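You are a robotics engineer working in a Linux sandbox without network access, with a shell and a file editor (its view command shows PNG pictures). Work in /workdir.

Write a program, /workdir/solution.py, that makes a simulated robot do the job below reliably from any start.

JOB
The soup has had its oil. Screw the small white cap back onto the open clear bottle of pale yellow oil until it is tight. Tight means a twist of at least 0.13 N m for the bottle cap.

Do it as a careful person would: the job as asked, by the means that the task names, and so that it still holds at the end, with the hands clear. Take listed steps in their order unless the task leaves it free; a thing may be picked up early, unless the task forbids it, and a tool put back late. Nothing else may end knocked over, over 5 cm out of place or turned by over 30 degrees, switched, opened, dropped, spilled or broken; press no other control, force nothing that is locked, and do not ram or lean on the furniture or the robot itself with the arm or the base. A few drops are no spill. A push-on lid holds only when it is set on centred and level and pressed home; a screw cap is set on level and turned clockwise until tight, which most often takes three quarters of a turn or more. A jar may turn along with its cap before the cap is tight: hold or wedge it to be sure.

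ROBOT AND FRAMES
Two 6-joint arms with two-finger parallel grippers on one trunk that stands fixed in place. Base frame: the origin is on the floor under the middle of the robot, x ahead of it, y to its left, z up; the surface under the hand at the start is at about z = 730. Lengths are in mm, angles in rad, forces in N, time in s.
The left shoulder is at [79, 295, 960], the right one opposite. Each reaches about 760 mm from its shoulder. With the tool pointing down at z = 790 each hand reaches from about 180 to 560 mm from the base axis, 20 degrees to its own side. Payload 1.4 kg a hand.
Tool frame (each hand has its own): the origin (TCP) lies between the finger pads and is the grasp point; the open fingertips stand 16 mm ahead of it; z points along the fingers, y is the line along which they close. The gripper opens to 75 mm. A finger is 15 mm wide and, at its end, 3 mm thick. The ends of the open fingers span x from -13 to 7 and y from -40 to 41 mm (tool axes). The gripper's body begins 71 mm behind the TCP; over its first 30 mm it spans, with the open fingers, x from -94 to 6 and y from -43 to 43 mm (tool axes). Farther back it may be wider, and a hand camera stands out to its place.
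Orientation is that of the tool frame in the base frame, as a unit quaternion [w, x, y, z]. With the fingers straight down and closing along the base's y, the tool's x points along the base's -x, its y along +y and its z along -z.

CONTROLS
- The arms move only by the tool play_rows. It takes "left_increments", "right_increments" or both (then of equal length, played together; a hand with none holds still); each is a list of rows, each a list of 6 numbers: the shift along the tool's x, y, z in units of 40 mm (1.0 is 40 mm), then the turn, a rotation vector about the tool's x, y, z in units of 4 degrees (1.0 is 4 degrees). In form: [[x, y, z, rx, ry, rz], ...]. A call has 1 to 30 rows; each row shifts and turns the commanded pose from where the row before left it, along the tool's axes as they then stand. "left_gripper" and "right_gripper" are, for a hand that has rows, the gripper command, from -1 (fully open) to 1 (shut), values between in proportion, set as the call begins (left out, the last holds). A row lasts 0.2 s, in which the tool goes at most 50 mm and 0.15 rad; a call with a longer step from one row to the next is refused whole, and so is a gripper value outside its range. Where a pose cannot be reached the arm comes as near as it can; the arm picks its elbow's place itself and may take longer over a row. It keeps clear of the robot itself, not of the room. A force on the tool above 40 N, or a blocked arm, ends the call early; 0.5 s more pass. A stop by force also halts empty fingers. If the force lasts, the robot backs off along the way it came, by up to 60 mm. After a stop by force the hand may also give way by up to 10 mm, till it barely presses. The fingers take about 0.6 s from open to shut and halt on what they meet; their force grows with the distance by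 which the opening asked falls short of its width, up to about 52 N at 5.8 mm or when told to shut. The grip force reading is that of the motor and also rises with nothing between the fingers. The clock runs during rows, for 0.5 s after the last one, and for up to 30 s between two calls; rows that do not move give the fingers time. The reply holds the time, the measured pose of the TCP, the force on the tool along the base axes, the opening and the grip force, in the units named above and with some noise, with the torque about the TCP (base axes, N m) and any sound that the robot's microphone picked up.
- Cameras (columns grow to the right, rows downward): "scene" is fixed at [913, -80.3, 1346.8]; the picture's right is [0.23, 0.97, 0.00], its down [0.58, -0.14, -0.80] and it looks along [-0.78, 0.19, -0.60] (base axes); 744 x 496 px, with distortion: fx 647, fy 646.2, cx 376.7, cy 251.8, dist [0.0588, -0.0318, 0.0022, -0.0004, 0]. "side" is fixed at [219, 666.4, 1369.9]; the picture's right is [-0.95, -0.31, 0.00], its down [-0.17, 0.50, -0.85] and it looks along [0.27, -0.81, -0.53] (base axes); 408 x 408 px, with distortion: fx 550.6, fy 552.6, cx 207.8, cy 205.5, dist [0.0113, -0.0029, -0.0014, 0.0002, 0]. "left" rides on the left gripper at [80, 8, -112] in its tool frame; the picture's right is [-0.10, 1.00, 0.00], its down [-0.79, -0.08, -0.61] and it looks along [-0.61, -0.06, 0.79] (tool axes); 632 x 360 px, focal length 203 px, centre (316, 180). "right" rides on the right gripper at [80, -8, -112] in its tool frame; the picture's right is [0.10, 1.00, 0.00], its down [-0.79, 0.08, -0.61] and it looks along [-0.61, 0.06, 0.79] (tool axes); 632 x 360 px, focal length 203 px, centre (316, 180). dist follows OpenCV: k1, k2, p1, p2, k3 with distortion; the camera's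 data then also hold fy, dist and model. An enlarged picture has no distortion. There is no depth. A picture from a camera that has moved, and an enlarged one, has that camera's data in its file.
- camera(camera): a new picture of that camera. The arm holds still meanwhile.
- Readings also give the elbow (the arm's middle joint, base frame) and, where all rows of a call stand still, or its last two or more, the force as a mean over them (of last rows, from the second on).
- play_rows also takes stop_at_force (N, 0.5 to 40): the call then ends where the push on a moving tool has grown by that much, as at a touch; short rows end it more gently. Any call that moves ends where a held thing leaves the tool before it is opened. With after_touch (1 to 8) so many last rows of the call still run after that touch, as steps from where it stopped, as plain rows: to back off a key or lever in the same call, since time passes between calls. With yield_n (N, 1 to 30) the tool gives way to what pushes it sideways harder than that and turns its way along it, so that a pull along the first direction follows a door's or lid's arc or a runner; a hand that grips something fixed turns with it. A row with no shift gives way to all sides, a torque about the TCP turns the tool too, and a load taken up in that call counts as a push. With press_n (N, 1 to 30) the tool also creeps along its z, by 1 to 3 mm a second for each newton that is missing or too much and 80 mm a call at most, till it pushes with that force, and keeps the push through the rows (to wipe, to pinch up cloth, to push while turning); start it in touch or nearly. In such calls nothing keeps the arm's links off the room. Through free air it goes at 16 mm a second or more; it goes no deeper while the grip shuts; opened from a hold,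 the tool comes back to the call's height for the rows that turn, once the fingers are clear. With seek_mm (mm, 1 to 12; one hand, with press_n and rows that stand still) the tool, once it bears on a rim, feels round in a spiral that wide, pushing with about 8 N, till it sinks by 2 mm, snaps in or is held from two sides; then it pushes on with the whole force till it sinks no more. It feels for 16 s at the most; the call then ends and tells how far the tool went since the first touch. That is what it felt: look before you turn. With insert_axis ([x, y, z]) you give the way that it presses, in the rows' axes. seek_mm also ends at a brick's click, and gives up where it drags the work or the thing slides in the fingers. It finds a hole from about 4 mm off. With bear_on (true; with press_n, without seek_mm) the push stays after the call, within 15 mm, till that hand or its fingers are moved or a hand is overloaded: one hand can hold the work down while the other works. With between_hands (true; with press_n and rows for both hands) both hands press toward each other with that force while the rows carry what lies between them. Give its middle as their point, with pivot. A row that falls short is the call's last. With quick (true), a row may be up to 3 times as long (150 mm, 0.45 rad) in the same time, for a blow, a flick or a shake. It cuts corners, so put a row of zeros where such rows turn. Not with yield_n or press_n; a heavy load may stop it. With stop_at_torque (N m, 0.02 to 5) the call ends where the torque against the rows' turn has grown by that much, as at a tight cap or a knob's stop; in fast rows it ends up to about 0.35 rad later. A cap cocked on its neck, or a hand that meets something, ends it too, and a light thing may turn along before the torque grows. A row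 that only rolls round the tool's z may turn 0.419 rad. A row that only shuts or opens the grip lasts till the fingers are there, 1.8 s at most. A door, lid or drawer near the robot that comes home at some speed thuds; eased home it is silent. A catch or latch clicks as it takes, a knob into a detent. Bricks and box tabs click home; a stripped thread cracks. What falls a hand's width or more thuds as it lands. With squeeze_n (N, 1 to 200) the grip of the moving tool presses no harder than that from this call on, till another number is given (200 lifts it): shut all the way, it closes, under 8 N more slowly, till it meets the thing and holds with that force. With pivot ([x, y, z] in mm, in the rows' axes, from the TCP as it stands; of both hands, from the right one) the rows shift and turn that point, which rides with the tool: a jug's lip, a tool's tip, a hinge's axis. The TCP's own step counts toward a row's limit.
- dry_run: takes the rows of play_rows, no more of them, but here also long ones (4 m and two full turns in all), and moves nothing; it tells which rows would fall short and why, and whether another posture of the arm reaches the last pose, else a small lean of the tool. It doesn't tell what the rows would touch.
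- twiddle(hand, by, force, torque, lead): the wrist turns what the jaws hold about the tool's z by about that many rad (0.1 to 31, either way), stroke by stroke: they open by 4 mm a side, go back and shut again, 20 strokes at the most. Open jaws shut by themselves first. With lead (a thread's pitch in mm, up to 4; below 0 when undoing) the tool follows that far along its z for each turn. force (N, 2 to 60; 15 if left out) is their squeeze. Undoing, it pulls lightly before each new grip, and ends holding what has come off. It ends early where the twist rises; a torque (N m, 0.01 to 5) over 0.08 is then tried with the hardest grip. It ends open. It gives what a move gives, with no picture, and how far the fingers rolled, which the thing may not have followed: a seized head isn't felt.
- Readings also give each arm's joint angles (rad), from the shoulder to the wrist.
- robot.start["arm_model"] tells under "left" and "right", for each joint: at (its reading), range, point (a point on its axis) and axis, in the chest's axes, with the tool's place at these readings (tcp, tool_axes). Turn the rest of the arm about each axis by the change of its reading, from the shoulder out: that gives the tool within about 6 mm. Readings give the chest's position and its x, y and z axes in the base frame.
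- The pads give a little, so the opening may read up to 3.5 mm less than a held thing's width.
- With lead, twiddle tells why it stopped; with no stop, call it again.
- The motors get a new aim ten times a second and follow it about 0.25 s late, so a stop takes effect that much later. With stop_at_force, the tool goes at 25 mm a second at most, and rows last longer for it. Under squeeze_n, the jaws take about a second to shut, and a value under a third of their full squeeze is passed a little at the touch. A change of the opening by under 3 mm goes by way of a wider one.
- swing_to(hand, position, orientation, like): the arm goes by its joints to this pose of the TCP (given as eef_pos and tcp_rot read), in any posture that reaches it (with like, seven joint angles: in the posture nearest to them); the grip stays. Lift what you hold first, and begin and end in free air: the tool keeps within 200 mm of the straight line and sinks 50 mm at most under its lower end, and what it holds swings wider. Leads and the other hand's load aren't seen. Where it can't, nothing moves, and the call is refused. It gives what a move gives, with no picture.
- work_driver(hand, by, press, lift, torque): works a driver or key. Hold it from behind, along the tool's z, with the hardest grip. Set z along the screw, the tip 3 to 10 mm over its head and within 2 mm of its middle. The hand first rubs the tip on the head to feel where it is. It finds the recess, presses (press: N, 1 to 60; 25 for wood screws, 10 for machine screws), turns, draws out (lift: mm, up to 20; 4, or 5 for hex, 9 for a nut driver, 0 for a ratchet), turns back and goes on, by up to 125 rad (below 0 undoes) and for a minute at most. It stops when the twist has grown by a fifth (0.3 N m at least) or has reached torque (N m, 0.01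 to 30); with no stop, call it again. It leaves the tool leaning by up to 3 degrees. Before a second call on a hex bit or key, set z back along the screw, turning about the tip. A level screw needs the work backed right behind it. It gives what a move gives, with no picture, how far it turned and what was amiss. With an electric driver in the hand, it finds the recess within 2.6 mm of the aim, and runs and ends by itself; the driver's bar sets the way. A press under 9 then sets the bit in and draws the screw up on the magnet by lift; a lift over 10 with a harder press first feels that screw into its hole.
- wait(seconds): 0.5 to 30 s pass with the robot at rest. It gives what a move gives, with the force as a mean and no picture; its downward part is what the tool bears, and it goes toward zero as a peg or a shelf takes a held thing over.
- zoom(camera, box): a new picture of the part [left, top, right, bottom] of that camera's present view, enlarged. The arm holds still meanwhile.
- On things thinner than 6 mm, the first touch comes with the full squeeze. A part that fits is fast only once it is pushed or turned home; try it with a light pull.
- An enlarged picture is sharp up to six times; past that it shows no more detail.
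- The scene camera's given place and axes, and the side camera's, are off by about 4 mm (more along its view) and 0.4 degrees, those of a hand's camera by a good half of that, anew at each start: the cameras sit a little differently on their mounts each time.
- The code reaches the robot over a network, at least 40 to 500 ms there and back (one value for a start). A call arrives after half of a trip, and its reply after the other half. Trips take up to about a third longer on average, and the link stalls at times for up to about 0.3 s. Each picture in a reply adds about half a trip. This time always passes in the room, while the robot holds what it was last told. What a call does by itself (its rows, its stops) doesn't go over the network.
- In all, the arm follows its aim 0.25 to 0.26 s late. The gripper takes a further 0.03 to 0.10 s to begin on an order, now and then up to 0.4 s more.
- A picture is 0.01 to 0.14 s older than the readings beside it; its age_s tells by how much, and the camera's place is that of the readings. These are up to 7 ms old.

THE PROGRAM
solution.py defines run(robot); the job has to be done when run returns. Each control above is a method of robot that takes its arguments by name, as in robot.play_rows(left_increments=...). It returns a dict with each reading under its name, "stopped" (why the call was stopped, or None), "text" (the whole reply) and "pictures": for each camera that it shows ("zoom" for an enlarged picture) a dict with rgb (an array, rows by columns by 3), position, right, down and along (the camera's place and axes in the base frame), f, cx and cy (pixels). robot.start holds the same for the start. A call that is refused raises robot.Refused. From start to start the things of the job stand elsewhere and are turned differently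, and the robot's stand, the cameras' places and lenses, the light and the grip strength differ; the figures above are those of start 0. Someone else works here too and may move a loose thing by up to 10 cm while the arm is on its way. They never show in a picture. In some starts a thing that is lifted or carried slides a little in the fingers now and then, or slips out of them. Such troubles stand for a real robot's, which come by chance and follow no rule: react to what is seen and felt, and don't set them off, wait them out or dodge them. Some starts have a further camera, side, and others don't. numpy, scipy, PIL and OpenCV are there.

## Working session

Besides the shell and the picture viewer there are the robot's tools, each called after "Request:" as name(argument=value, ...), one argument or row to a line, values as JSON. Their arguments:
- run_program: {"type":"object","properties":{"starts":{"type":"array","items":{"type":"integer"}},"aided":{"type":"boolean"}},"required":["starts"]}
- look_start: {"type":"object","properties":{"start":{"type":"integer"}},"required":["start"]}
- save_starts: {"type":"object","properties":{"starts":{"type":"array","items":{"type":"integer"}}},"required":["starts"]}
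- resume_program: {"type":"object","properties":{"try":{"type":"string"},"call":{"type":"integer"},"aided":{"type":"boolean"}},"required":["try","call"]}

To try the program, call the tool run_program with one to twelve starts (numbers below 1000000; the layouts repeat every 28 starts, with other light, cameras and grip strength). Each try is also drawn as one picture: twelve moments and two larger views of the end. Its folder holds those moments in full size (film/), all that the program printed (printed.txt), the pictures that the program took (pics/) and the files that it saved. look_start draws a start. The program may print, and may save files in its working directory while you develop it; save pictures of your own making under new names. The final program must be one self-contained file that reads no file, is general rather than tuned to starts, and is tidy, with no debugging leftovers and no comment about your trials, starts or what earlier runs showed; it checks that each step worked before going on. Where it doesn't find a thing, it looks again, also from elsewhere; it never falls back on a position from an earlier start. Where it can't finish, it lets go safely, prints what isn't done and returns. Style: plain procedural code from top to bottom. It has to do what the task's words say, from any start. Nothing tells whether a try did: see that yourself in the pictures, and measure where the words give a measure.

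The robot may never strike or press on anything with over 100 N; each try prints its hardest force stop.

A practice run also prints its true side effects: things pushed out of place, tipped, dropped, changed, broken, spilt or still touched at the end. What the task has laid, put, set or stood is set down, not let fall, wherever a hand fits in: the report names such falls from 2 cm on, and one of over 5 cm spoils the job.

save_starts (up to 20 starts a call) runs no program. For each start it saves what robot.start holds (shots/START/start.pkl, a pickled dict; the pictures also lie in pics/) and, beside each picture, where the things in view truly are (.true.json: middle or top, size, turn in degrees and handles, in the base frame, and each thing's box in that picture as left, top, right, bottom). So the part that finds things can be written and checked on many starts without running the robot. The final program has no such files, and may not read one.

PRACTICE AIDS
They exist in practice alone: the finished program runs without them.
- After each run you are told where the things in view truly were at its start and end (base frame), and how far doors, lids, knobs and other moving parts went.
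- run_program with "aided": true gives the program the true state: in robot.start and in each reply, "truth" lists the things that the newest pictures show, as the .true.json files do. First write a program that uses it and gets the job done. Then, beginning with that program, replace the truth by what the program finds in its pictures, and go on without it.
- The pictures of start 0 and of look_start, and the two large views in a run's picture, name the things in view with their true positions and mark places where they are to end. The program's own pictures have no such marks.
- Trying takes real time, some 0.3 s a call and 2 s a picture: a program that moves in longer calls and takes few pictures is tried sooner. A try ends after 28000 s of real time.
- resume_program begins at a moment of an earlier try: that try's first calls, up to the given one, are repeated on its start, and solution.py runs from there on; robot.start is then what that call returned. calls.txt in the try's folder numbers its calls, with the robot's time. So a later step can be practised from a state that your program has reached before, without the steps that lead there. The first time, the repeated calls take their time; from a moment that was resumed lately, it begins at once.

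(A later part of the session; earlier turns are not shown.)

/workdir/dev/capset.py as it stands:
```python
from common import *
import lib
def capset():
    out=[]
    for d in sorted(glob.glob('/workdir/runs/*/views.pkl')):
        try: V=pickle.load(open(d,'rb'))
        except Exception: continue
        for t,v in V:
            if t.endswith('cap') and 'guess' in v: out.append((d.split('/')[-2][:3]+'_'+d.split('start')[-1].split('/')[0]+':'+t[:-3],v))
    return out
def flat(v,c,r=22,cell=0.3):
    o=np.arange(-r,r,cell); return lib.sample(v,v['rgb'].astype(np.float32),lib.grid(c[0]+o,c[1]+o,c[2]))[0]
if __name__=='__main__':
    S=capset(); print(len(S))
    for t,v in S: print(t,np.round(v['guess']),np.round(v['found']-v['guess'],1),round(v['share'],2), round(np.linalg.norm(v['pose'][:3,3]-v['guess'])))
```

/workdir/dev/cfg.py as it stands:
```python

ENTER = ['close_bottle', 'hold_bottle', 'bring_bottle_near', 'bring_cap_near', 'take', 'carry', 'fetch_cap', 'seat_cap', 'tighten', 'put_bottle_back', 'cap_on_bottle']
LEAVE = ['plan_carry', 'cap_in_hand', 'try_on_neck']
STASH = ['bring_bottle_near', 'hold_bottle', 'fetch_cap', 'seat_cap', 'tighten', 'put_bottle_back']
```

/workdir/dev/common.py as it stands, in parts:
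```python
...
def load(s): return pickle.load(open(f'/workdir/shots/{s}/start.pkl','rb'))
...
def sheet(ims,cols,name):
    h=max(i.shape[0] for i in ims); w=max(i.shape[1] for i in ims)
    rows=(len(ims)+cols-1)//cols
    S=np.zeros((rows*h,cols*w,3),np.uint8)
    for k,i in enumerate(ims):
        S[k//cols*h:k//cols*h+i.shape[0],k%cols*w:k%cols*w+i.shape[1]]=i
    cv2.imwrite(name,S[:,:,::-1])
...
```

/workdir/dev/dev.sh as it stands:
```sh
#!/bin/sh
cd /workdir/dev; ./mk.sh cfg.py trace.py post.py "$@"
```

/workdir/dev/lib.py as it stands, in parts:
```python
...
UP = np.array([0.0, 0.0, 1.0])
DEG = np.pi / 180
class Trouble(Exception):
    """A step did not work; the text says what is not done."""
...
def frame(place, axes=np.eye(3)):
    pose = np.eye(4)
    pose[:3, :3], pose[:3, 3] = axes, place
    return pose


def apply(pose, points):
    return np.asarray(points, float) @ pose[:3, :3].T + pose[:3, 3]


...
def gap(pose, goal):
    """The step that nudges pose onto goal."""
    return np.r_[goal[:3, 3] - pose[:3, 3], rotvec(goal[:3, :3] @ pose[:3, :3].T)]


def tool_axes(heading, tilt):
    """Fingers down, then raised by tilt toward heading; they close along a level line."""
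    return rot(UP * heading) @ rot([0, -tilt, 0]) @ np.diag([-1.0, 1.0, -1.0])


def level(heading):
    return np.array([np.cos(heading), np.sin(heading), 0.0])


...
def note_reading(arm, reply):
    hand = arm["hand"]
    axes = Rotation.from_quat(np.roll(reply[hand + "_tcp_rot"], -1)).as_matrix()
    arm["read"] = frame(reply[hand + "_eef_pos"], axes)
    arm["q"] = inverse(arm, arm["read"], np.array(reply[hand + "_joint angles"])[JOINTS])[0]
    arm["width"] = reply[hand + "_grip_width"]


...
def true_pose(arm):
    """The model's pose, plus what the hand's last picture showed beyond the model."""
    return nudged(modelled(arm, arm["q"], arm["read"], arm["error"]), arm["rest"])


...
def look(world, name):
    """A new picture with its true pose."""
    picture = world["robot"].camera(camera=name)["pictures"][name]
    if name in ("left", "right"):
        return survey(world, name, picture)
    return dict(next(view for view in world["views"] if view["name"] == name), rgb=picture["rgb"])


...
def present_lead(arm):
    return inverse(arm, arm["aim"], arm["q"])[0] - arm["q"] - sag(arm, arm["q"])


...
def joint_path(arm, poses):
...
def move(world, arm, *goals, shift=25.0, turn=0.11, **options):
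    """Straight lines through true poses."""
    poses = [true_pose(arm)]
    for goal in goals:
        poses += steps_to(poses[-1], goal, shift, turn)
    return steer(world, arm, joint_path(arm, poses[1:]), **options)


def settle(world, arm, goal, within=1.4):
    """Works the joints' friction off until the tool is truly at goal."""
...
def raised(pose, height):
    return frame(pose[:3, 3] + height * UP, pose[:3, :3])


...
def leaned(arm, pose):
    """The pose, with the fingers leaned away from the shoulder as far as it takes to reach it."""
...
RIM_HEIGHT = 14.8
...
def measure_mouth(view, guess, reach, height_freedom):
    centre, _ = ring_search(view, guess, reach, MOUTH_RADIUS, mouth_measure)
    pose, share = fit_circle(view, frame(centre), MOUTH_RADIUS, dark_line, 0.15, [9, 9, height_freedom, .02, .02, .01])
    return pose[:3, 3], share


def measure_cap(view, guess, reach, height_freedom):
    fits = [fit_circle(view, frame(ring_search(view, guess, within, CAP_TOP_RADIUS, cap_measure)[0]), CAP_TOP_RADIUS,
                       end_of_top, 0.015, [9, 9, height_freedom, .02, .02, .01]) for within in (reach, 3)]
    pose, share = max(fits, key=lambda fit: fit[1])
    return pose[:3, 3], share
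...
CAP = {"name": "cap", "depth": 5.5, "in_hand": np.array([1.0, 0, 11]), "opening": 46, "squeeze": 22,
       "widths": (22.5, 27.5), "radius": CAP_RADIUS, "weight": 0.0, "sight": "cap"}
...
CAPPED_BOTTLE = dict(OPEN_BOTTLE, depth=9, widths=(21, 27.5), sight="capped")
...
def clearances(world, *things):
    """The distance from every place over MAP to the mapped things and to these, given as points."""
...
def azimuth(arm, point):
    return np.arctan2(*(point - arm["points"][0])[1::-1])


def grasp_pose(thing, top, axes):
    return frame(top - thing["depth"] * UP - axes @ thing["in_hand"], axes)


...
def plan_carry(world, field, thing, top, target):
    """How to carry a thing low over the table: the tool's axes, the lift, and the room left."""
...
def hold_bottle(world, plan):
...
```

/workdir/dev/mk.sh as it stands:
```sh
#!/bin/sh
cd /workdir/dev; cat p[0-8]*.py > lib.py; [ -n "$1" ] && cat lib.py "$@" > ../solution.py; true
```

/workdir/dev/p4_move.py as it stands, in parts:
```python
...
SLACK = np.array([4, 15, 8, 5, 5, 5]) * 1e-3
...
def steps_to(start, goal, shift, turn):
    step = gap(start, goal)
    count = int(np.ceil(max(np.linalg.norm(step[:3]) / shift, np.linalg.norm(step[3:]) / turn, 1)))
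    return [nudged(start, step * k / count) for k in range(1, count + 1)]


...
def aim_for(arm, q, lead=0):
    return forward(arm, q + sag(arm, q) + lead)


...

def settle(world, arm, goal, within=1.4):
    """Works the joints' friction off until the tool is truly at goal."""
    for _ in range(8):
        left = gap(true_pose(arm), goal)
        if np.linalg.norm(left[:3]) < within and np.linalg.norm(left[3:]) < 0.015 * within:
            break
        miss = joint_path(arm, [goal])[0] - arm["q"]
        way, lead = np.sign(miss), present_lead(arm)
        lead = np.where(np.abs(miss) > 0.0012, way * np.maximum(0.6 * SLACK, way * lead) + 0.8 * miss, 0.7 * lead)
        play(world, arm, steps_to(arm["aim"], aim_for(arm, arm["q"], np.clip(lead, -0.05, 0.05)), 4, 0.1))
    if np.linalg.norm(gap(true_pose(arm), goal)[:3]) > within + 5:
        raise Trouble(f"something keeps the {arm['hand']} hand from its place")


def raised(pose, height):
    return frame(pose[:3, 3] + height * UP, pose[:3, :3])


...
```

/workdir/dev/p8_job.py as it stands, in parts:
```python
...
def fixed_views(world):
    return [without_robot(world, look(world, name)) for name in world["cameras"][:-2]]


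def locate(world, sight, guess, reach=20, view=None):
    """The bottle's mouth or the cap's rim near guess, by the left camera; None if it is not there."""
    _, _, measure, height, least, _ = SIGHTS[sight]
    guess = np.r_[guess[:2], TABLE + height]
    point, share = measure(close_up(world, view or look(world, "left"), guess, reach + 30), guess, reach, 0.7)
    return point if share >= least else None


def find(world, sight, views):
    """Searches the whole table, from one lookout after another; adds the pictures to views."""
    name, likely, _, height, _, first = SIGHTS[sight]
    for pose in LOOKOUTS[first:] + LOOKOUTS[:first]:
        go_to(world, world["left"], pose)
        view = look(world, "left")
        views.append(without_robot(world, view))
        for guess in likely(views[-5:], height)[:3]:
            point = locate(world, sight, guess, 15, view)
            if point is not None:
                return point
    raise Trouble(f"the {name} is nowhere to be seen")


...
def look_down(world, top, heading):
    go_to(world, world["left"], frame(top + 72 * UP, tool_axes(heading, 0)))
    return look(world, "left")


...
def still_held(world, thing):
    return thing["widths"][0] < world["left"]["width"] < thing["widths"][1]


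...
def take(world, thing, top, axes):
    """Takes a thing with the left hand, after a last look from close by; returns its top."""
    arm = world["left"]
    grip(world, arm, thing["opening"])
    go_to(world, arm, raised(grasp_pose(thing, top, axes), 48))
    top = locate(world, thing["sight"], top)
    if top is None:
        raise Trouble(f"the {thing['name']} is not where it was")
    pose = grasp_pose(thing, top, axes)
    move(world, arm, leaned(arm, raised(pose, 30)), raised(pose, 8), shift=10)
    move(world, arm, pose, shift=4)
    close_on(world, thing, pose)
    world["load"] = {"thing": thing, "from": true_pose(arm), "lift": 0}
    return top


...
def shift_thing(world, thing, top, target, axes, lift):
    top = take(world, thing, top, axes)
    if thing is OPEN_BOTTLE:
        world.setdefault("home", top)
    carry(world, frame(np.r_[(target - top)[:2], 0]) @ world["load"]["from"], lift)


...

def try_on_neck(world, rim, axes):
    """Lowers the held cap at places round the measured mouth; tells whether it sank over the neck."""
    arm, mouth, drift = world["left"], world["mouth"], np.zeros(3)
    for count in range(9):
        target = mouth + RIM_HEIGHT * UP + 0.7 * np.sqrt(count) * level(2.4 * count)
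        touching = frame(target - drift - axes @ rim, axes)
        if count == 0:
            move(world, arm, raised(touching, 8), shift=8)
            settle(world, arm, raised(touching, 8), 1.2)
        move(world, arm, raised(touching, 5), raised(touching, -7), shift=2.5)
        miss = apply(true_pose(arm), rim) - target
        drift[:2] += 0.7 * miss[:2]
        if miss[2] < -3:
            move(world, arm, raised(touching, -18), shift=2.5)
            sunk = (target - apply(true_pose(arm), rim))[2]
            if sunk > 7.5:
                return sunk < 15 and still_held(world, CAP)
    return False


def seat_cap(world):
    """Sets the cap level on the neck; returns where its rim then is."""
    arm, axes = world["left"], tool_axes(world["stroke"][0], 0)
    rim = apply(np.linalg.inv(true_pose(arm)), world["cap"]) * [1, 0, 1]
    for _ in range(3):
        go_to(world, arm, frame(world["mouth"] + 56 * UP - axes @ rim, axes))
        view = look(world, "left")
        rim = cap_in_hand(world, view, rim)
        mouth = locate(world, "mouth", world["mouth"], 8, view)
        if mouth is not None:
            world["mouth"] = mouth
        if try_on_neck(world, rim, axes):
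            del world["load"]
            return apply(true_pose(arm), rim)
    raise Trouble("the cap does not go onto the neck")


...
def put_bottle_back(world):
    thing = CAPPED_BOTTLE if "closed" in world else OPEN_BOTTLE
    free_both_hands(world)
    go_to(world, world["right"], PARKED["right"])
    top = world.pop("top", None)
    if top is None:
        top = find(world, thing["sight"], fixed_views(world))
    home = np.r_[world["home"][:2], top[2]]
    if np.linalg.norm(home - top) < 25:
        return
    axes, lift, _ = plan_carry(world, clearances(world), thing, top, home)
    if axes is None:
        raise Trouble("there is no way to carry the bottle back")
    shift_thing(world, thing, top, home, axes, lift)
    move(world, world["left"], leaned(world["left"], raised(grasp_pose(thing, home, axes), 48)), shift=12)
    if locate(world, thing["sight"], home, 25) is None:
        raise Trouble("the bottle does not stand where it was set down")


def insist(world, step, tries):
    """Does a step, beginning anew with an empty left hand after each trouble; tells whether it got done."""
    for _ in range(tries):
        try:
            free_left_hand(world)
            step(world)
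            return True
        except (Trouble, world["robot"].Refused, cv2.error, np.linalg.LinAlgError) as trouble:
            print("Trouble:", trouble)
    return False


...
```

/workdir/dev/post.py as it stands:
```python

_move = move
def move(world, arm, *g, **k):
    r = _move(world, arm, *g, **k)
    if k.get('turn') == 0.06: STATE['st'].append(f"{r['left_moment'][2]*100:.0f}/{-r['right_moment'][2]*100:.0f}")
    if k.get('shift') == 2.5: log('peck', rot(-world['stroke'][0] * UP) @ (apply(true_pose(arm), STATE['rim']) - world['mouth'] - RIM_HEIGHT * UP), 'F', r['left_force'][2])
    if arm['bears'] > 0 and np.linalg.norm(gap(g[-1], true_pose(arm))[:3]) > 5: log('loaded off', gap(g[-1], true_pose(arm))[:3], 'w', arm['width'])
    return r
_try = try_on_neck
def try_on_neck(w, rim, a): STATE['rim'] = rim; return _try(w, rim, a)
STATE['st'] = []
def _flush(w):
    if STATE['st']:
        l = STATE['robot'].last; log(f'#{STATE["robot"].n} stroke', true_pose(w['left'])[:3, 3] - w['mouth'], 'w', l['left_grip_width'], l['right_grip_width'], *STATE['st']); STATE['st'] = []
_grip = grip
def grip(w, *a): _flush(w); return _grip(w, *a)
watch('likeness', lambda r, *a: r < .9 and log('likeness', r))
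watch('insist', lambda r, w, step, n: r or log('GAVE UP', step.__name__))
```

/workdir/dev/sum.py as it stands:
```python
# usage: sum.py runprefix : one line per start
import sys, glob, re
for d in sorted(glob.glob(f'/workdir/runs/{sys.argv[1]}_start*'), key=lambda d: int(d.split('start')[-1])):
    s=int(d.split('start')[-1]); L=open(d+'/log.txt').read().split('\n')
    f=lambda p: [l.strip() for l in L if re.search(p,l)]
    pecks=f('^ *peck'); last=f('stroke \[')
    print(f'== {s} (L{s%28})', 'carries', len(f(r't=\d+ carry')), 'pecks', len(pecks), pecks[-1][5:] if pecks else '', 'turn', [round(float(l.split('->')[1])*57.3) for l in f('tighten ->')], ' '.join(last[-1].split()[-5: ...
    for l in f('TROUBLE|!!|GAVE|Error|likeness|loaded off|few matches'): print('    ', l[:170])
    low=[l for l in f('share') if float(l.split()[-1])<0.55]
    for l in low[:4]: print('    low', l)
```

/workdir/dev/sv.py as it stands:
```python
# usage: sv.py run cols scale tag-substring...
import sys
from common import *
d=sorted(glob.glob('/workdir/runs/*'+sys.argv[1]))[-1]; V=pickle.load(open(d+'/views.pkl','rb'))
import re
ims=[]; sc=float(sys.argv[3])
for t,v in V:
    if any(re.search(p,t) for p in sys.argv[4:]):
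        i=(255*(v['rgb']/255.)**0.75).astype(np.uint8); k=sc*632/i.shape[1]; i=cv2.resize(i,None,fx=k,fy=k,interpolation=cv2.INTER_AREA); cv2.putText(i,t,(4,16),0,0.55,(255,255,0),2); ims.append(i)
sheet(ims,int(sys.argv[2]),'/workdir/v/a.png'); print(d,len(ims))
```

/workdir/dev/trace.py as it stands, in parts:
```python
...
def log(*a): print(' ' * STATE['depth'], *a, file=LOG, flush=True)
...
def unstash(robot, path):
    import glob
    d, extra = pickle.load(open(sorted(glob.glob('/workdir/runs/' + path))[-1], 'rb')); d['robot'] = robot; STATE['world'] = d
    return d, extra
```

View /workdir/v/a.png

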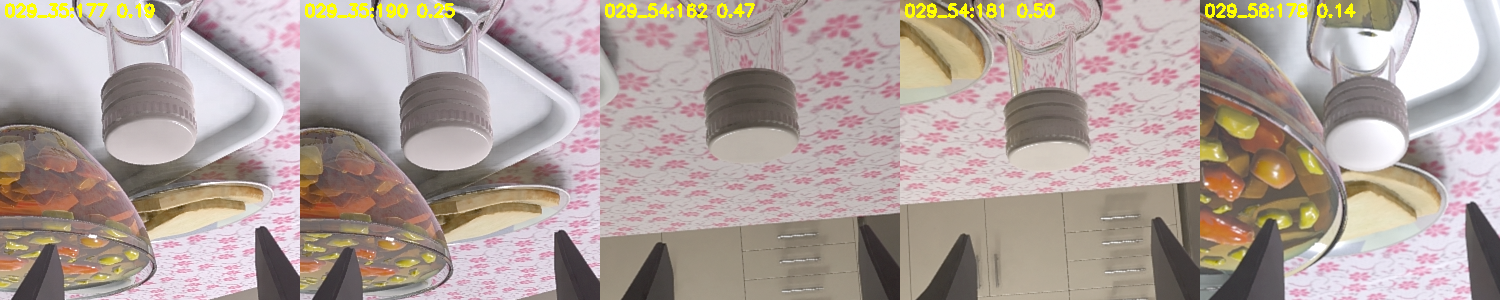

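```bash
cd /workdir/dev; for s in 32 76 29 35 54 58 61 64 87 90; do echo $s $(grep -E 'peck|cap_in_hand' ../runs/029_start$s/log.txt | sed 's/peck//; s/cap_in_hand.*->//'); done; sed -n '/hold_bottle/,/seat_cap/p' ../runs/029_start45/log.txt | cut -c1-140; grep stroke ../runs/029_start45/log.txt | cut -c1-150; python3 sv.py 029_start45 3 0.7 '^72cap' '^73mouth' '^124cap' '^125mouth' '^205mouth' '^5.mouth'
```

```text
32 [-0. 0.2 3. ] [-0.9 1.3 -0.9] F 5.0 [-0.1 0.1 -8.5] F 1.1 [ 0.8 -0.4 -11.1] F 6.8
76 [1.4 0. 4.1] [-0. -1.4 -1.1] F 7.8 [-0.6 1.3 -7.6] F 1.9 [ 0.1 0.4 -11. ] F 9.0
29 [ 4. -0.1 9.3] [-1.2 0.8 -6.5] F 2.2 [-0.5 -0. -9.3] F 7.3
35 [ 2. -1.9 4. ] [ 1.2 0.6 -9. ] F 2.1 [ 0.3 1. -13.5] F 5.3
54 [2.5 1.3 7.2] [ 0.4 0.8 -7.6] F 1.1 [ -1.1 -0.1 -11.3] F 5.8
58 [1.2 1. 8.4] [-0.2 0.4 -5.9] F 2.1 [ 0.8 -0.5 -12.1] F 3.9
61 [ 2. -1.7 5. ] [ 0.9 -1.3 -8.5] F 1.7 [ -0.2 -0.6 -12.1] F 6.2
64 [ 3.3 -2.2 7.4] [ -1.2 0.6 -10.1] F 2.4 [ 0.3 -0.1 -10.5] F 8.1
87 [ 0.6 -1.5 8.3] [-0.9 0. -6.5] F 1.3 [ 0.7 -0.1 -11.6] F 5.6
90 [ 1.4 -0.7 3.3] [ -0.9 1.1 -10.1] F 0.4 [ 0.2 0.3 -11.7] F 5.8
  #28 t=76 hold_bottle  heading=29.999999999999996 stroke=[47.8 -2.2]
   #32 mouth [470.1 132.4 875. ] -> [ 0.2 -0.2 -0.9] share 1.00
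   grip right 10 -> 39.3
   grip right 200 -> 38.7
   #52 mouth [470.3 132.1 875. ] -> [ 2.6  1.3 -1.1] share 1.00
  #52 t=112 fetch_cap 
   #52 t=112 take  cap [520.  220.  744.9] <h-10 t0>
    #57 cap [520.  220.  744.8] -> [ 1.1  1.5 -0.6] share 0.79
    grip left 22 -> 24.7
   take -> [521.1 221.5 744.2]
  #67 t=142 seat_cap 
  bring_bottle_near -> heading=29.999999999999996 stroke=[47.8 -2.2]
  #13 t=34 bring_cap_near  heading=29.999999999999996 stroke=[47.8 -2.2]
  #28 t=76 hold_bottle  heading=29.999999999999996 stroke=[47.8 -2.2]
   #147 stroke [ 2.4 -2.1  6.2] w 24.5 35.8 8/1 9/3 8/-2 10/7
   #155 stroke [ 1.5 -2.6  6.9] w 24.5 35.8 12/-1 10/5 10/7 8/5
   #164 stroke [ 0.5 -2.1  5.7] w 24.6 35.6 7/-1 9/3 7/-0 6/3
   #175 stroke [ 1.7 -1.4  7.4] w 24.5 35.6 7/-3 7/-0 6/-1 3/3 11/3 9/-0
   #186 stroke [ 1.4 -0.9  6.4] w 24.4 35.6 11/1 9/7 4/2 6/5 6/2 11/1 12/4
   #200 stroke [ 4.3 -2.6  7.2] w 24.9 35.2 16/5 21/10 28/18 29/17 30/18 28/19 29/21 35/30 51/35
/workdir/runs/029_start45 6
```

View /workdir/v/a.png

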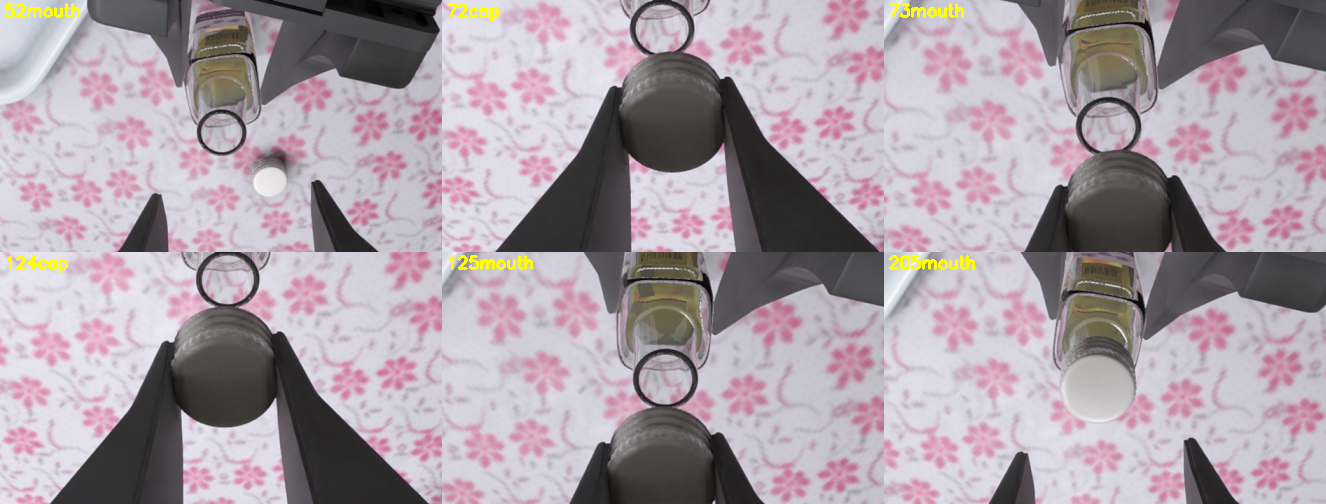

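```bash
cd /workdir/dev; cat > t16.py <<'E'
from capset import *
import re
for d in sorted(glob.glob('/workdir/runs/029_*')):
    V=pickle.load(open(d+'/views.pkl','rb')); L=open(d+'/log.txt').read()
    k=[i for i,(t,v) in enumerate(V) if t.endswith('cap') and v['guess'][2]>900][-1]
    c,m=V[k][1],V[k+1][1]
    pc,sc=lib.measure_cap(c,c['found'],3,8); pm,sm=lib.measure_mouth(m,m['found'],3,8)
    pk=re.findall(r'peck (\[.*\])',L)
    print(d[-7:], 'cap dz %.1f (%.2f) used-guess %.1f'%(pc[2]-c['found'][2],sc,c['found'][2]-c['guess'][2]),'mouth z %.1f -> %.1f'%(m['found'][2],pm[2]), pk[-2:])
E
python3 t16.py; sed -n '/bring_cap_near/,/TROUBLE/p' ../runs/029_start93/log.txt | head -3; sed -n 50,62p ../runs/029_start93/calls.txt; ls ../runs/029_start93/film
```

```text
start29 cap dz -1.8 (0.79) used-guess -1.2 mouth z 874.2 -> 871.0 ['[-1.2  0.8 -6.5]', '[-0.5 -0.  -9.3]']
start32 cap dz -1.3 (0.72) used-guess -0.3 mouth z 874.3 -> 873.0 ['[-0.1  0.1 -8.5]', '[  0.8  -0.4 -11.1]']
start35 cap dz -1.0 (0.90) used-guess -0.7 mouth z 873.9 -> 871.9 ['[ 1.2  0.6 -9. ]', '[  0.3   1.  -13.5]']
start45 cap dz 0.2 (0.92) used-guess 0.3 mouth z 873.8 -> 871.6 ['[ 3.   0.7 -4.6]', '[  0.4   0.2 -13.1]']
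start54 cap dz -0.1 (0.72) used-guess -0.1 mouth z 873.9 -> 871.7 ['[ 0.4  0.8 -7.6]', '[ -1.1  -0.1 -11.3]']
start58 cap dz -0.6 (0.64) used-guess -0.1 mouth z 873.8 -> 871.4 ['[-0.2  0.4 -5.9]', '[  0.8  -0.5 -12.1]']
start61 cap dz -0.3 (0.74) used-guess 0.0 mouth z 873.9 -> 871.6 ['[ 0.9 -1.3 -8.5]', '[ -0.2  -0.6 -12.1]']
start64 cap dz -0.5 (0.68) used-guess -0.8 mouth z 874.0 -> 871.1 ['[ -1.2   0.6 -10.1]', '[  0.3  -0.1 -10.5]']
start76 cap dz 1.4 (0.53) used-guess 0.8 mouth z 874.2 -> 872.6 ['[-0.6  1.3 -7.6]', '[  0.1   0.4 -11. ]']
start87 cap dz -1.6 (0.50) used-guess -0.5 mouth z 874.3 -> 872.8 ['[-0.9  0.  -6.5]', '[  0.7  -0.1 -11.6]']
start90 cap dz 0.7 (0.65) used-guess 0.9 mouth z 874.3 -> 872.9 ['[ -0.9   1.1 -10.1]', '[  0.2   0.3 -11.7]']
start93 cap dz -0.3 (0.72) used-guess -0.6 mouth z 873.8 -> 870.3 ['[ 0.7  1.2 -9.2]', '[ -0.5   1.2 -14. ]']
  #35 t=79 bring_cap_near  heading=45.0 stroke=[62.3 -2.7]
   plan_carry  _ cap [588.7  88.5 744.9] [500.  160.  744.9] -> (<h-42 t24> 18 12.38)
   #35 t=79 take  cap [588.7  88.5 744.9] <h-42 t24>
50 103.0 s play_rows
51 104.4 s play_rows
52 107.6 s play_rows
53 109.9 s play_rows
54 113.8 s play_rows
55 113.9 s camera
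56 123.3 s play_rows
57 123.4 s camera
58 130.4 s camera
59 130.6 s camera
60 133.6 s play_rows
61 133.7 s camera
62 142.3 s zoom
00_0s.png
01_32s.png
02_60s.png
03_84s.png
04_108s.png
05_142s.png
06_176s.png
07_221s.png
08_249s.png
09_313s.png
10_369s.png
11_456s.png
```

```bash
cd /workdir/dev; cat > ../solution.py <<'E'
def run(robot):
    print({k: v for k, v in robot.start.items() if k.startswith('left')})
    robot.camera(camera='scene'); robot.camera(camera='left')
    try: robot.camera(camera='side')
    except Exception: pass
E
```

```text
(no output)
```

Request:
resume_program(
  try="029_start93",
  call=51,
)

```text
start 93: the program ran to its end; ended at 105 s after 3 calls; force stops 0; side effects: none; picture: runs/030_start93/film.png
truly, at the start (base frame, mm): almond oil bottle middle [483.0, 60.0, 802.0], turned -113.0 degrees; salt shaker middle [410.0, 370.0, 774.0], turned 100.0 degrees; marrow piece middle [461.0, -191.0, 825.0], turned 90.0 degrees; green pepper piece middle [489.0, -152.0, 824.0], turned 90.0 degrees; cabbage piece middle [505.0, -124.0, 825.0], turned 90.0 degrees; tomato piece middle [484.0, -195.0, 821.0], turned 90.0 degrees; marrow piece middle [500.0, -173.0, 823.0], turned 90.0 degrees; onion piece middle [521.0, -105.0, 823.0], turned 90.0 degrees; cabbage piece middle [518.0, -150.0, 825.0], turned 90.0 degrees; onion piece middle [528.0, -130.0, 823.0], turned 90.0 degrees; pepper shaker middle [400.0, 450.0, 774.0], turned 70.0 degrees; bottle cap middle [452.0, -306.0, 867.0], turned 87.0 degrees; marrow piece middle [498.0, -231.0, 824.0], turned 90.0 degrees; marrow piece middle [536.0, -160.0, 825.0], turned 90.0 degrees; tomato piece middle [528.0, -193.0, 820.0], turned 90.0 degrees;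 marrow piece middle [558.0, -92.0, 825.0], turned 90.0 degrees
truly, at the end (base frame, mm): almond oil bottle middle [442.0, 100.0, 802.0], turned -113.0 degrees; bottle cap middle [590.0, 90.0, 738.0], turned 90.0 degrees; bottle cap middle [452.0, -306.0, 867.0], turned 87.0 degrees; marrow piece middle [558.0, -92.0, 825.0], turned 90.0 degrees; pumpkin piece middle [556.0, -112.0, 822.0], turned 90.0 degrees; onion piece middle [521.0, -105.0, 823.0], turned 90.0 degrees; marrow piece middle [598.0, -121.0, 824.0], turned 90.0 degrees; bread slice middle [677.0, -123.0, 759.0]; onion piece middle [528.0, -130.0, 823.0], turned 90.0 degrees; marrow piece middle [593.0, -140.0, 823.0], turned 90.0 degrees; cabbage piece middle [505.0, -124.0, 825.0], turned 90.0 degrees; tomato piece middle [551.0, -140.0, 822.0], turned 90.0 degrees; soup spoon middle [745.0, 281.0, 741.0], turned 172.0 degrees; olive oil bottle middle [452.0, -306.0, 804.0], turned 87.0 degrees; marrow piece middle [617.0, -157.0, 824.0], turned 90.0 degrees; cabbage piece middle [518.0, -150.0, 825.0], turned 90.0 degrees
{'left_eef_pos': [591.2, 87.0, 760.6], 'left_tcp_rot': [0.217, 0.319, 0.919, -0.08], 'left_force': [-4.4, 1.0, -0.1], 'left_moment': [-0.05, -0.02, 0.01], 'left_grip_width': 46.7, 'left_grip_force': 0.1, 'left_joint angles': [0.36, 1.175, 0.0, 0.901, 0.621, 1.424, -0.278], 'left_elbow': [306.7, 205.3, 1062.1], "left joints allow a turn about the tool's z of": [1.745, -2.269]}
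```

```bash
cd /workdir/dev; python3 -c "
from common import *
d=sorted(glob.glob('/workdir/runs/*'))[-1]; f=sorted(glob.glob(d+'/pics/*.png'))[-3:]; print(f)
sheet([(255*(cv2.imread(x)[:,:,::-1]/255.)**.7).astype(np.uint8) for x in f if 'side' not in x],2,'/workdir/v/a.png')"
```

```text
['/workdir/runs/030_start93/pics/067_scene.png', '/workdir/runs/030_start93/pics/068_left.png', '/workdir/runs/030_start93/pics/069_side.png']
```

View /workdir/v/a.png

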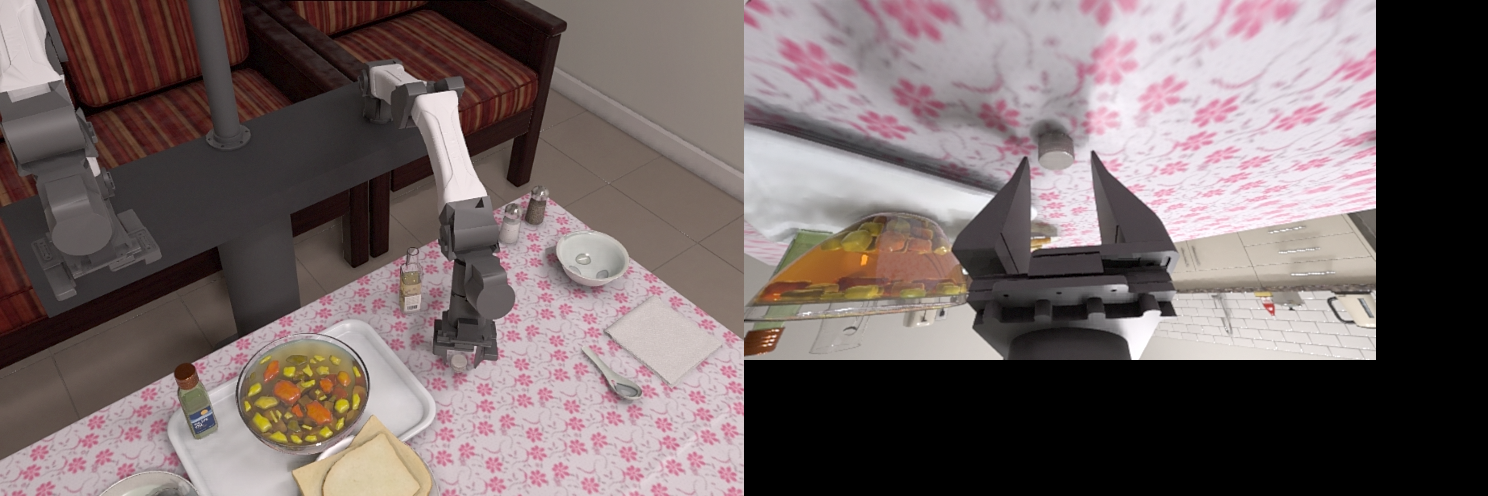

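```bash
cd /workdir/dev; cat > e15.py <<'E'

def job(robot):
    world, _ = unstash(robot, '029_start93/hold_bottle.pkl')
    arm = world["left"]
    for h in ('left', 'right'): note_reading(world[h], robot.start)
    b = arm['read']
    r = robot.swing_to(hand='left', position=list(b[:3, 3]), orientation=list(robot.start['left_tcp_rot']), like=robot.start['left_joint angles'])
    note_reading(arm, r); arm['aim'] = b
    look(world, 'left')
    pose = raised(grasp_pose(CAP, np.array([587.7, 89, 745]), tool_axes(-42 * DEG, 24 * DEG)), 10)
    global play
    _play = play
    def play(w, a, aims, **k):
        r = _play(w, a, aims, **k)
        log(len(aims), 'off', gap(pose, true_pose(a))[:3], 'miss', (joint_path(a, [pose])[0] - a['q']) * 1e3, 'lead', present_lead(a) * 1e3); return r
    for k in range(4):
        move(world, arm, leaned(arm, raised(pose, 48)))
        move(world, arm, leaned(arm, raised(pose, 30)), raised(pose, 8), shift=10)
        move(world, arm, pose, shift=4)
        log('settle')
        try: settle(world, arm, pose)
        except Trouble: log('T')
        pose = frame(pose[:3, 3] + [1.5, 0, 0], pose[:3, :3])
E
./dev.sh e15.py
```

```text
(no output)
```

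Request:
resume_program(
  try="029_start93",
  call=51,
)

```text
start 93: the program ran to its end; ended at 132 s after 22 calls; force stops 0; side effects: none; picture: runs/031_start93/film.png
truly, at the start (base frame, mm): almond oil bottle middle [483.0, 60.0, 802.0], turned -113.0 degrees; salt shaker middle [410.0, 370.0, 774.0], turned 100.0 degrees; marrow piece middle [461.0, -191.0, 825.0], turned 90.0 degrees; green pepper piece middle [489.0, -152.0, 824.0], turned 90.0 degrees; cabbage piece middle [505.0, -124.0, 825.0], turned 90.0 degrees; tomato piece middle [484.0, -195.0, 821.0], turned 90.0 degrees; marrow piece middle [500.0, -173.0, 823.0], turned 90.0 degrees; onion piece middle [521.0, -105.0, 823.0], turned 90.0 degrees; cabbage piece middle [518.0, -150.0, 825.0], turned 90.0 degrees; onion piece middle [528.0, -130.0, 823.0], turned 90.0 degrees; pepper shaker middle [400.0, 450.0, 774.0], turned 70.0 degrees; bottle cap middle [452.0, -306.0, 867.0], turned 87.0 degrees; marrow piece middle [498.0, -231.0, 824.0], turned 90.0 degrees; marrow piece middle [536.0, -160.0, 825.0], turned 90.0 degrees; tomato piece middle [528.0, -193.0, 820.0], turned 90.0 degrees; marrow piece middle [558.0, -92.0, 825.0], turned 90.0 degrees
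truly, at the end (base frame, mm): almond oil bottle middle [442.0, 100.0, 802.0], turned -113.0 degrees; bottle cap middle [590.0, 90.0, 738.0], turned 90.0 degrees; bottle cap middle [452.0, -306.0, 867.0], turned 87.0 degrees; marrow piece middle [558.0, -92.0, 825.0], turned 90.0 degrees; pumpkin piece middle [556.0, -112.0, 822.0], turned 90.0 degrees; onion piece middle [521.0, -105.0, 823.0], turned 90.0 degrees; marrow piece middle [598.0, -121.0, 824.0], turned 90.0 degrees; bread slice middle [677.0, -123.0, 759.0]; marrow piece middle [593.0, -140.0, 823.0], turned 90.0 degrees; onion piece middle [528.0, -130.0, 823.0], turned 90.0 degrees; cabbage piece middle [505.0, -124.0, 825.0], turned 90.0 degrees; tomato piece middle [551.0, -140.0, 822.0], turned 90.0 degrees; soup spoon middle [745.0, 281.0, 741.0], turned 172.0 degrees; olive oil bottle middle [452.0, -306.0, 804.0], turned 87.0 degrees; marrow piece middle [617.0, -157.0, 824.0], turned 90.0 degrees; cabbage piece middle [518.0, -150.0, 825.0], turned 90.0 degrees
```

```bash
cd /workdir/dev; d=$(ls -d ../runs/* | tail -1); cut -c1-150 $d/log.txt | tr -s ' '
```

```text
 3 off [ 1.2 1.1 45.9] miss [ 2.3 51.7 84.4 -137.3 -1.2 -0.3] lead [ -1.3 -21.6 0.5 3.6 -5.7 -4.8]
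 5 off [-0.5 -0. 7.3] miss [ -0.3 12.6 4.9 -18.8 1.1 3.1] lead [ 3.3 13.8 3.7 -2.6 -3.4 -1.4]
 2 off [-1.3 -1.1 -1.8] miss [-3.3 0.3 -7.8 6.7 -3.1 -3.5] lead [-1. 13.9 -0.8 2.4 -2.4 1. ]
 settle
 2 off [ 0. 0.4 -0.4] miss [ 0.9 1.1 -4.2 4.1 0.1 -2.2] lead [-0.9 10.4 -7.2 5.6 -2.3 -4.5]
 2 off [-2.2 1. 44. ] miss [ 0.9 121.6 -68.1 -15.7 2.3 1.6] lead [ -1.8 -22.2 11.3 -5.5 -3.1 -2.9]
 5 off [-0.7 -0.9 7.7] miss [-1.3 18.1 -5.3 -9.3 1.6 -2.3] lead [ 0.4 19.4 -6.6 6.9 6.1 1.3]
 2 off [ 2.4 -0.1 2.1] miss [ 0.7 1.4 3.7 3.5 -1.3 1.9] lead [-2.9 14.9 -3.3 -1.1 3.2 -2.6]
 settle
 2 off [-1.8 0.7 -3.4] miss [ 0.2 -4.3 -4. 0.6 0.7 0.9] lead [-2.6 10.3 -0. 3. -2.1 3.5]
 5 off [-0.9 0.8 -2.1] miss [ 1.5 1.2 -10.9 8.2 3.2 1.9] lead [ -0.4 -7. -14.7 9.5 1. 3.4]
 2 off [ 0.2 -1.5 1.8] miss [-1.8 -0.1 7.4 -6.3 2.3 1.1] lead [ 0.3 8.4 -4.6 1.3 4.6 4.2]
 2 off [-0.6 0.6 -0.8] miss [ 0.8 -1.7 0.8 -2.7 0.4 -0.7] lead [-1.3 4.3 4.1 -4.3 4.5 1.1]
 2 off [-1.4 1.2 47.1] miss [ 1.1 129.3 -72.2 -13.2 -0.2 -0. ] lead [ -2.3 -15.2 9.1 -4.2 -0.2 -4.5]
 5 off [-0.3 -1.5 8.7] miss [ -2.8 15. 5.2 -17.4 0.2 2.4] lead [-0.8 16.5 3.6 -1.2 -0.7 -2.1]
 3 off [-0.8 -0.1 -0.1] miss [-0.6 -0.2 0.7 -3.5 -0.6 -3.9] lead [-4.2 13.2 8. -8.1 -0.5 0.6]
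 settle
 2 off [-1.7 0.5 46.7] miss [ 0.3 132.3 -81.2 -5.1 2.1 1.1] lead [ -3.6 -12.8 2.1 2.6 -3.3 -3.4]
 5 off [-0.3 -0.2 8.3] miss [-0.4 20.5 -8.1 -7.4 0.4 0.7] lead [ -2.7 22.1 -24.2 17.8 4.9 1.6]
 3 off [ 1.5 -0.9 -0.3] miss [-0.4 -7.2 12.5 -2.4 -0.1 -1.6] lead [-4. 6.1 5.7 -7.2 4.4 2.8]
 settle
 3 off [-0.6 0.3 -3.4] miss [-1.1 -5.8 -1.5 3.8 -3.6 0.9] lead [ -3.5 -13.1 1.4 -2.7 -0.4 -1.8]
 2 off [-1.5 0.5 -3.3] miss [-0. -8.6 5.4 -6.4 0.7 0.8] lead [ -1.4 -20.7 1.2 -4.4 -1.5 -1.3]
 1 off [ 0.7 -0.2 0.6] miss [-0.4 3.3 -5.1 6.5 -1.5 1.2] lead [ -1.3 -15.6 -1.7 3.7 -3.3 -0.5]
 end 22 132.2 real 97
```

```bash
cd /workdir/dev; python3 - <<'E'
s=open('p4_move.py').read()
a=s.index('def settle('); b=s.index('def raised')
s=s[:a]+'''def settle(world, arm, goal, within=1.4):
    """Works the joints' friction off until the tool is truly at goal, asking less with each try."""
    for allowed in within + np.linspace(0, 1, 14) ** 2 * 4:
        left = gap(true_pose(arm), goal)
        if np.linalg.norm(left[:3]) < allowed and np.linalg.norm(left[3:]) < 0.015 * allowed:
            return
        miss = joint_path(arm, [goal])[0] - arm["q"]
        way, lead = np.sign(miss), present_lead(arm)
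        lead = np.where(np.abs(miss) > 0.0012, way * np.maximum(0.6 * SLACK, way * lead) + 0.8 * miss, 0.7 * lead)
        play(world, arm, steps_to(arm["aim"], aim_for(arm, arm["q"], np.clip(lead, -0.05, 0.05)), 4, 0.1))
    raise Trouble(f"something keeps the {arm['hand']} hand from its place")


'''+s[b:]
open('p4_move.py','w').write(s)

s=open('p8_job.py').read()
s=s.replace('''    return point if share >= least else None
''','''    # A circle just where it is expected may show a little less.
    return point if share >= least or (share >= 0.34 and np.linalg.norm(point - guess) < 4) else None
''')
s=s.replace('''    top = locate(world, thing["sight"], top)
    if top is None:
''','''    view = look(world, "left")
    # Seen aslant, the cap on the bottle has no cloth behind it to show its edge.
    if thing is not CAPPED_BOTTLE:
        top = locate(world, thing["sight"], top, 20, view)
    if top is None:
''')
a=s.index('def try_on_neck'); b=s.index('def seat_cap')
s=s[:a]+'''def try_on_neck(world, rim, heading):
    """Lowers the held cap at places round the measured mouth; tells whether it sank over the neck."""
    arm, axes, mouth = world["left"], tool_axes(heading, 0), world["mouth"] + RIM_HEIGHT * UP
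    drift, depths = np.zeros(3), []
    for count in range(12):
        # A touch lower than expected means that the camera judged its distance short.
        ahead = np.clip(0.65 * (min(depths, default=0.7) - 0.7), -2.5, 2.5) * level(heading)
        target = mouth + ahead + 0.75 * np.sqrt(max(count - 1, 0)) * level(2.4 * count)
        touching = frame(target - drift - axes @ rim, axes)
        if count == 0:
            move(world, arm, raised(touching, 8), shift=8)
            settle(world, arm, raised(touching, 8), 1.2)
        move(world, arm, raised(touching, 5), raised(touching, -7), shift=2.5)
        miss = apply(true_pose(arm), rim) - target
        drift[:2] += 0.7 * miss[:2]
        depths.append(-miss[2])
        if depths[-1] > min(3, depths[0] + 2) and (count == 0 or depths[-1] > min(depths) + 1):
            move(world, arm, raised(touching, -18), shift=2.5)
            if (target - apply(true_pose(arm), rim))[2] > 7.5:
                return still_held(world, CAP)
    return False


'''+s[b:]
s=s.replace("if depths[-1] > min(3, depths[0] + 2) and (count == 0 or depths[-1] > min(depths) + 1):","if depths[-1] > 3:")
s=s.replace("try_on_neck(world, rim, axes):\n            del","try_on_neck(world, rim, world[\"stroke\"][0]):\n            del")
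a=s.index('    top = world.pop("top", None)'); b=s.index('def insist')
s=s[:a]+'''    top = world.pop("top", None)
    if top is not None:
        top = locate(world, thing["sight"], top, 20, look_down(world, top, azimuth(world["left"], top)))
    if top is None:
        top = find(world, thing["sight"], fixed_views(world))
    home = np.r_[world["home"][:2], top[2]]
    if np.linalg.norm(home - top) > 25:
        axes, lift, _ = plan_carry(world, clearances(world), thing, top, home)
        if axes is None:
            raise Trouble("there is no way to carry the bottle back")
        shift_thing(world, thing, top, home, axes, lift)


'''+s[b:]
open('p8_job.py','w').write(s)
E
sed -i "s/    low=\[l for l in f('share') if float(l.split()\[-1\])<0.55\]/    low=[l for l in f('share') if 0.3<float(l.split()[-1])<0.55 or ('cap' in l and float(l.split()[-1])<0.55)]/" sum.py
./dev.sh
```

```text
(no output)
```

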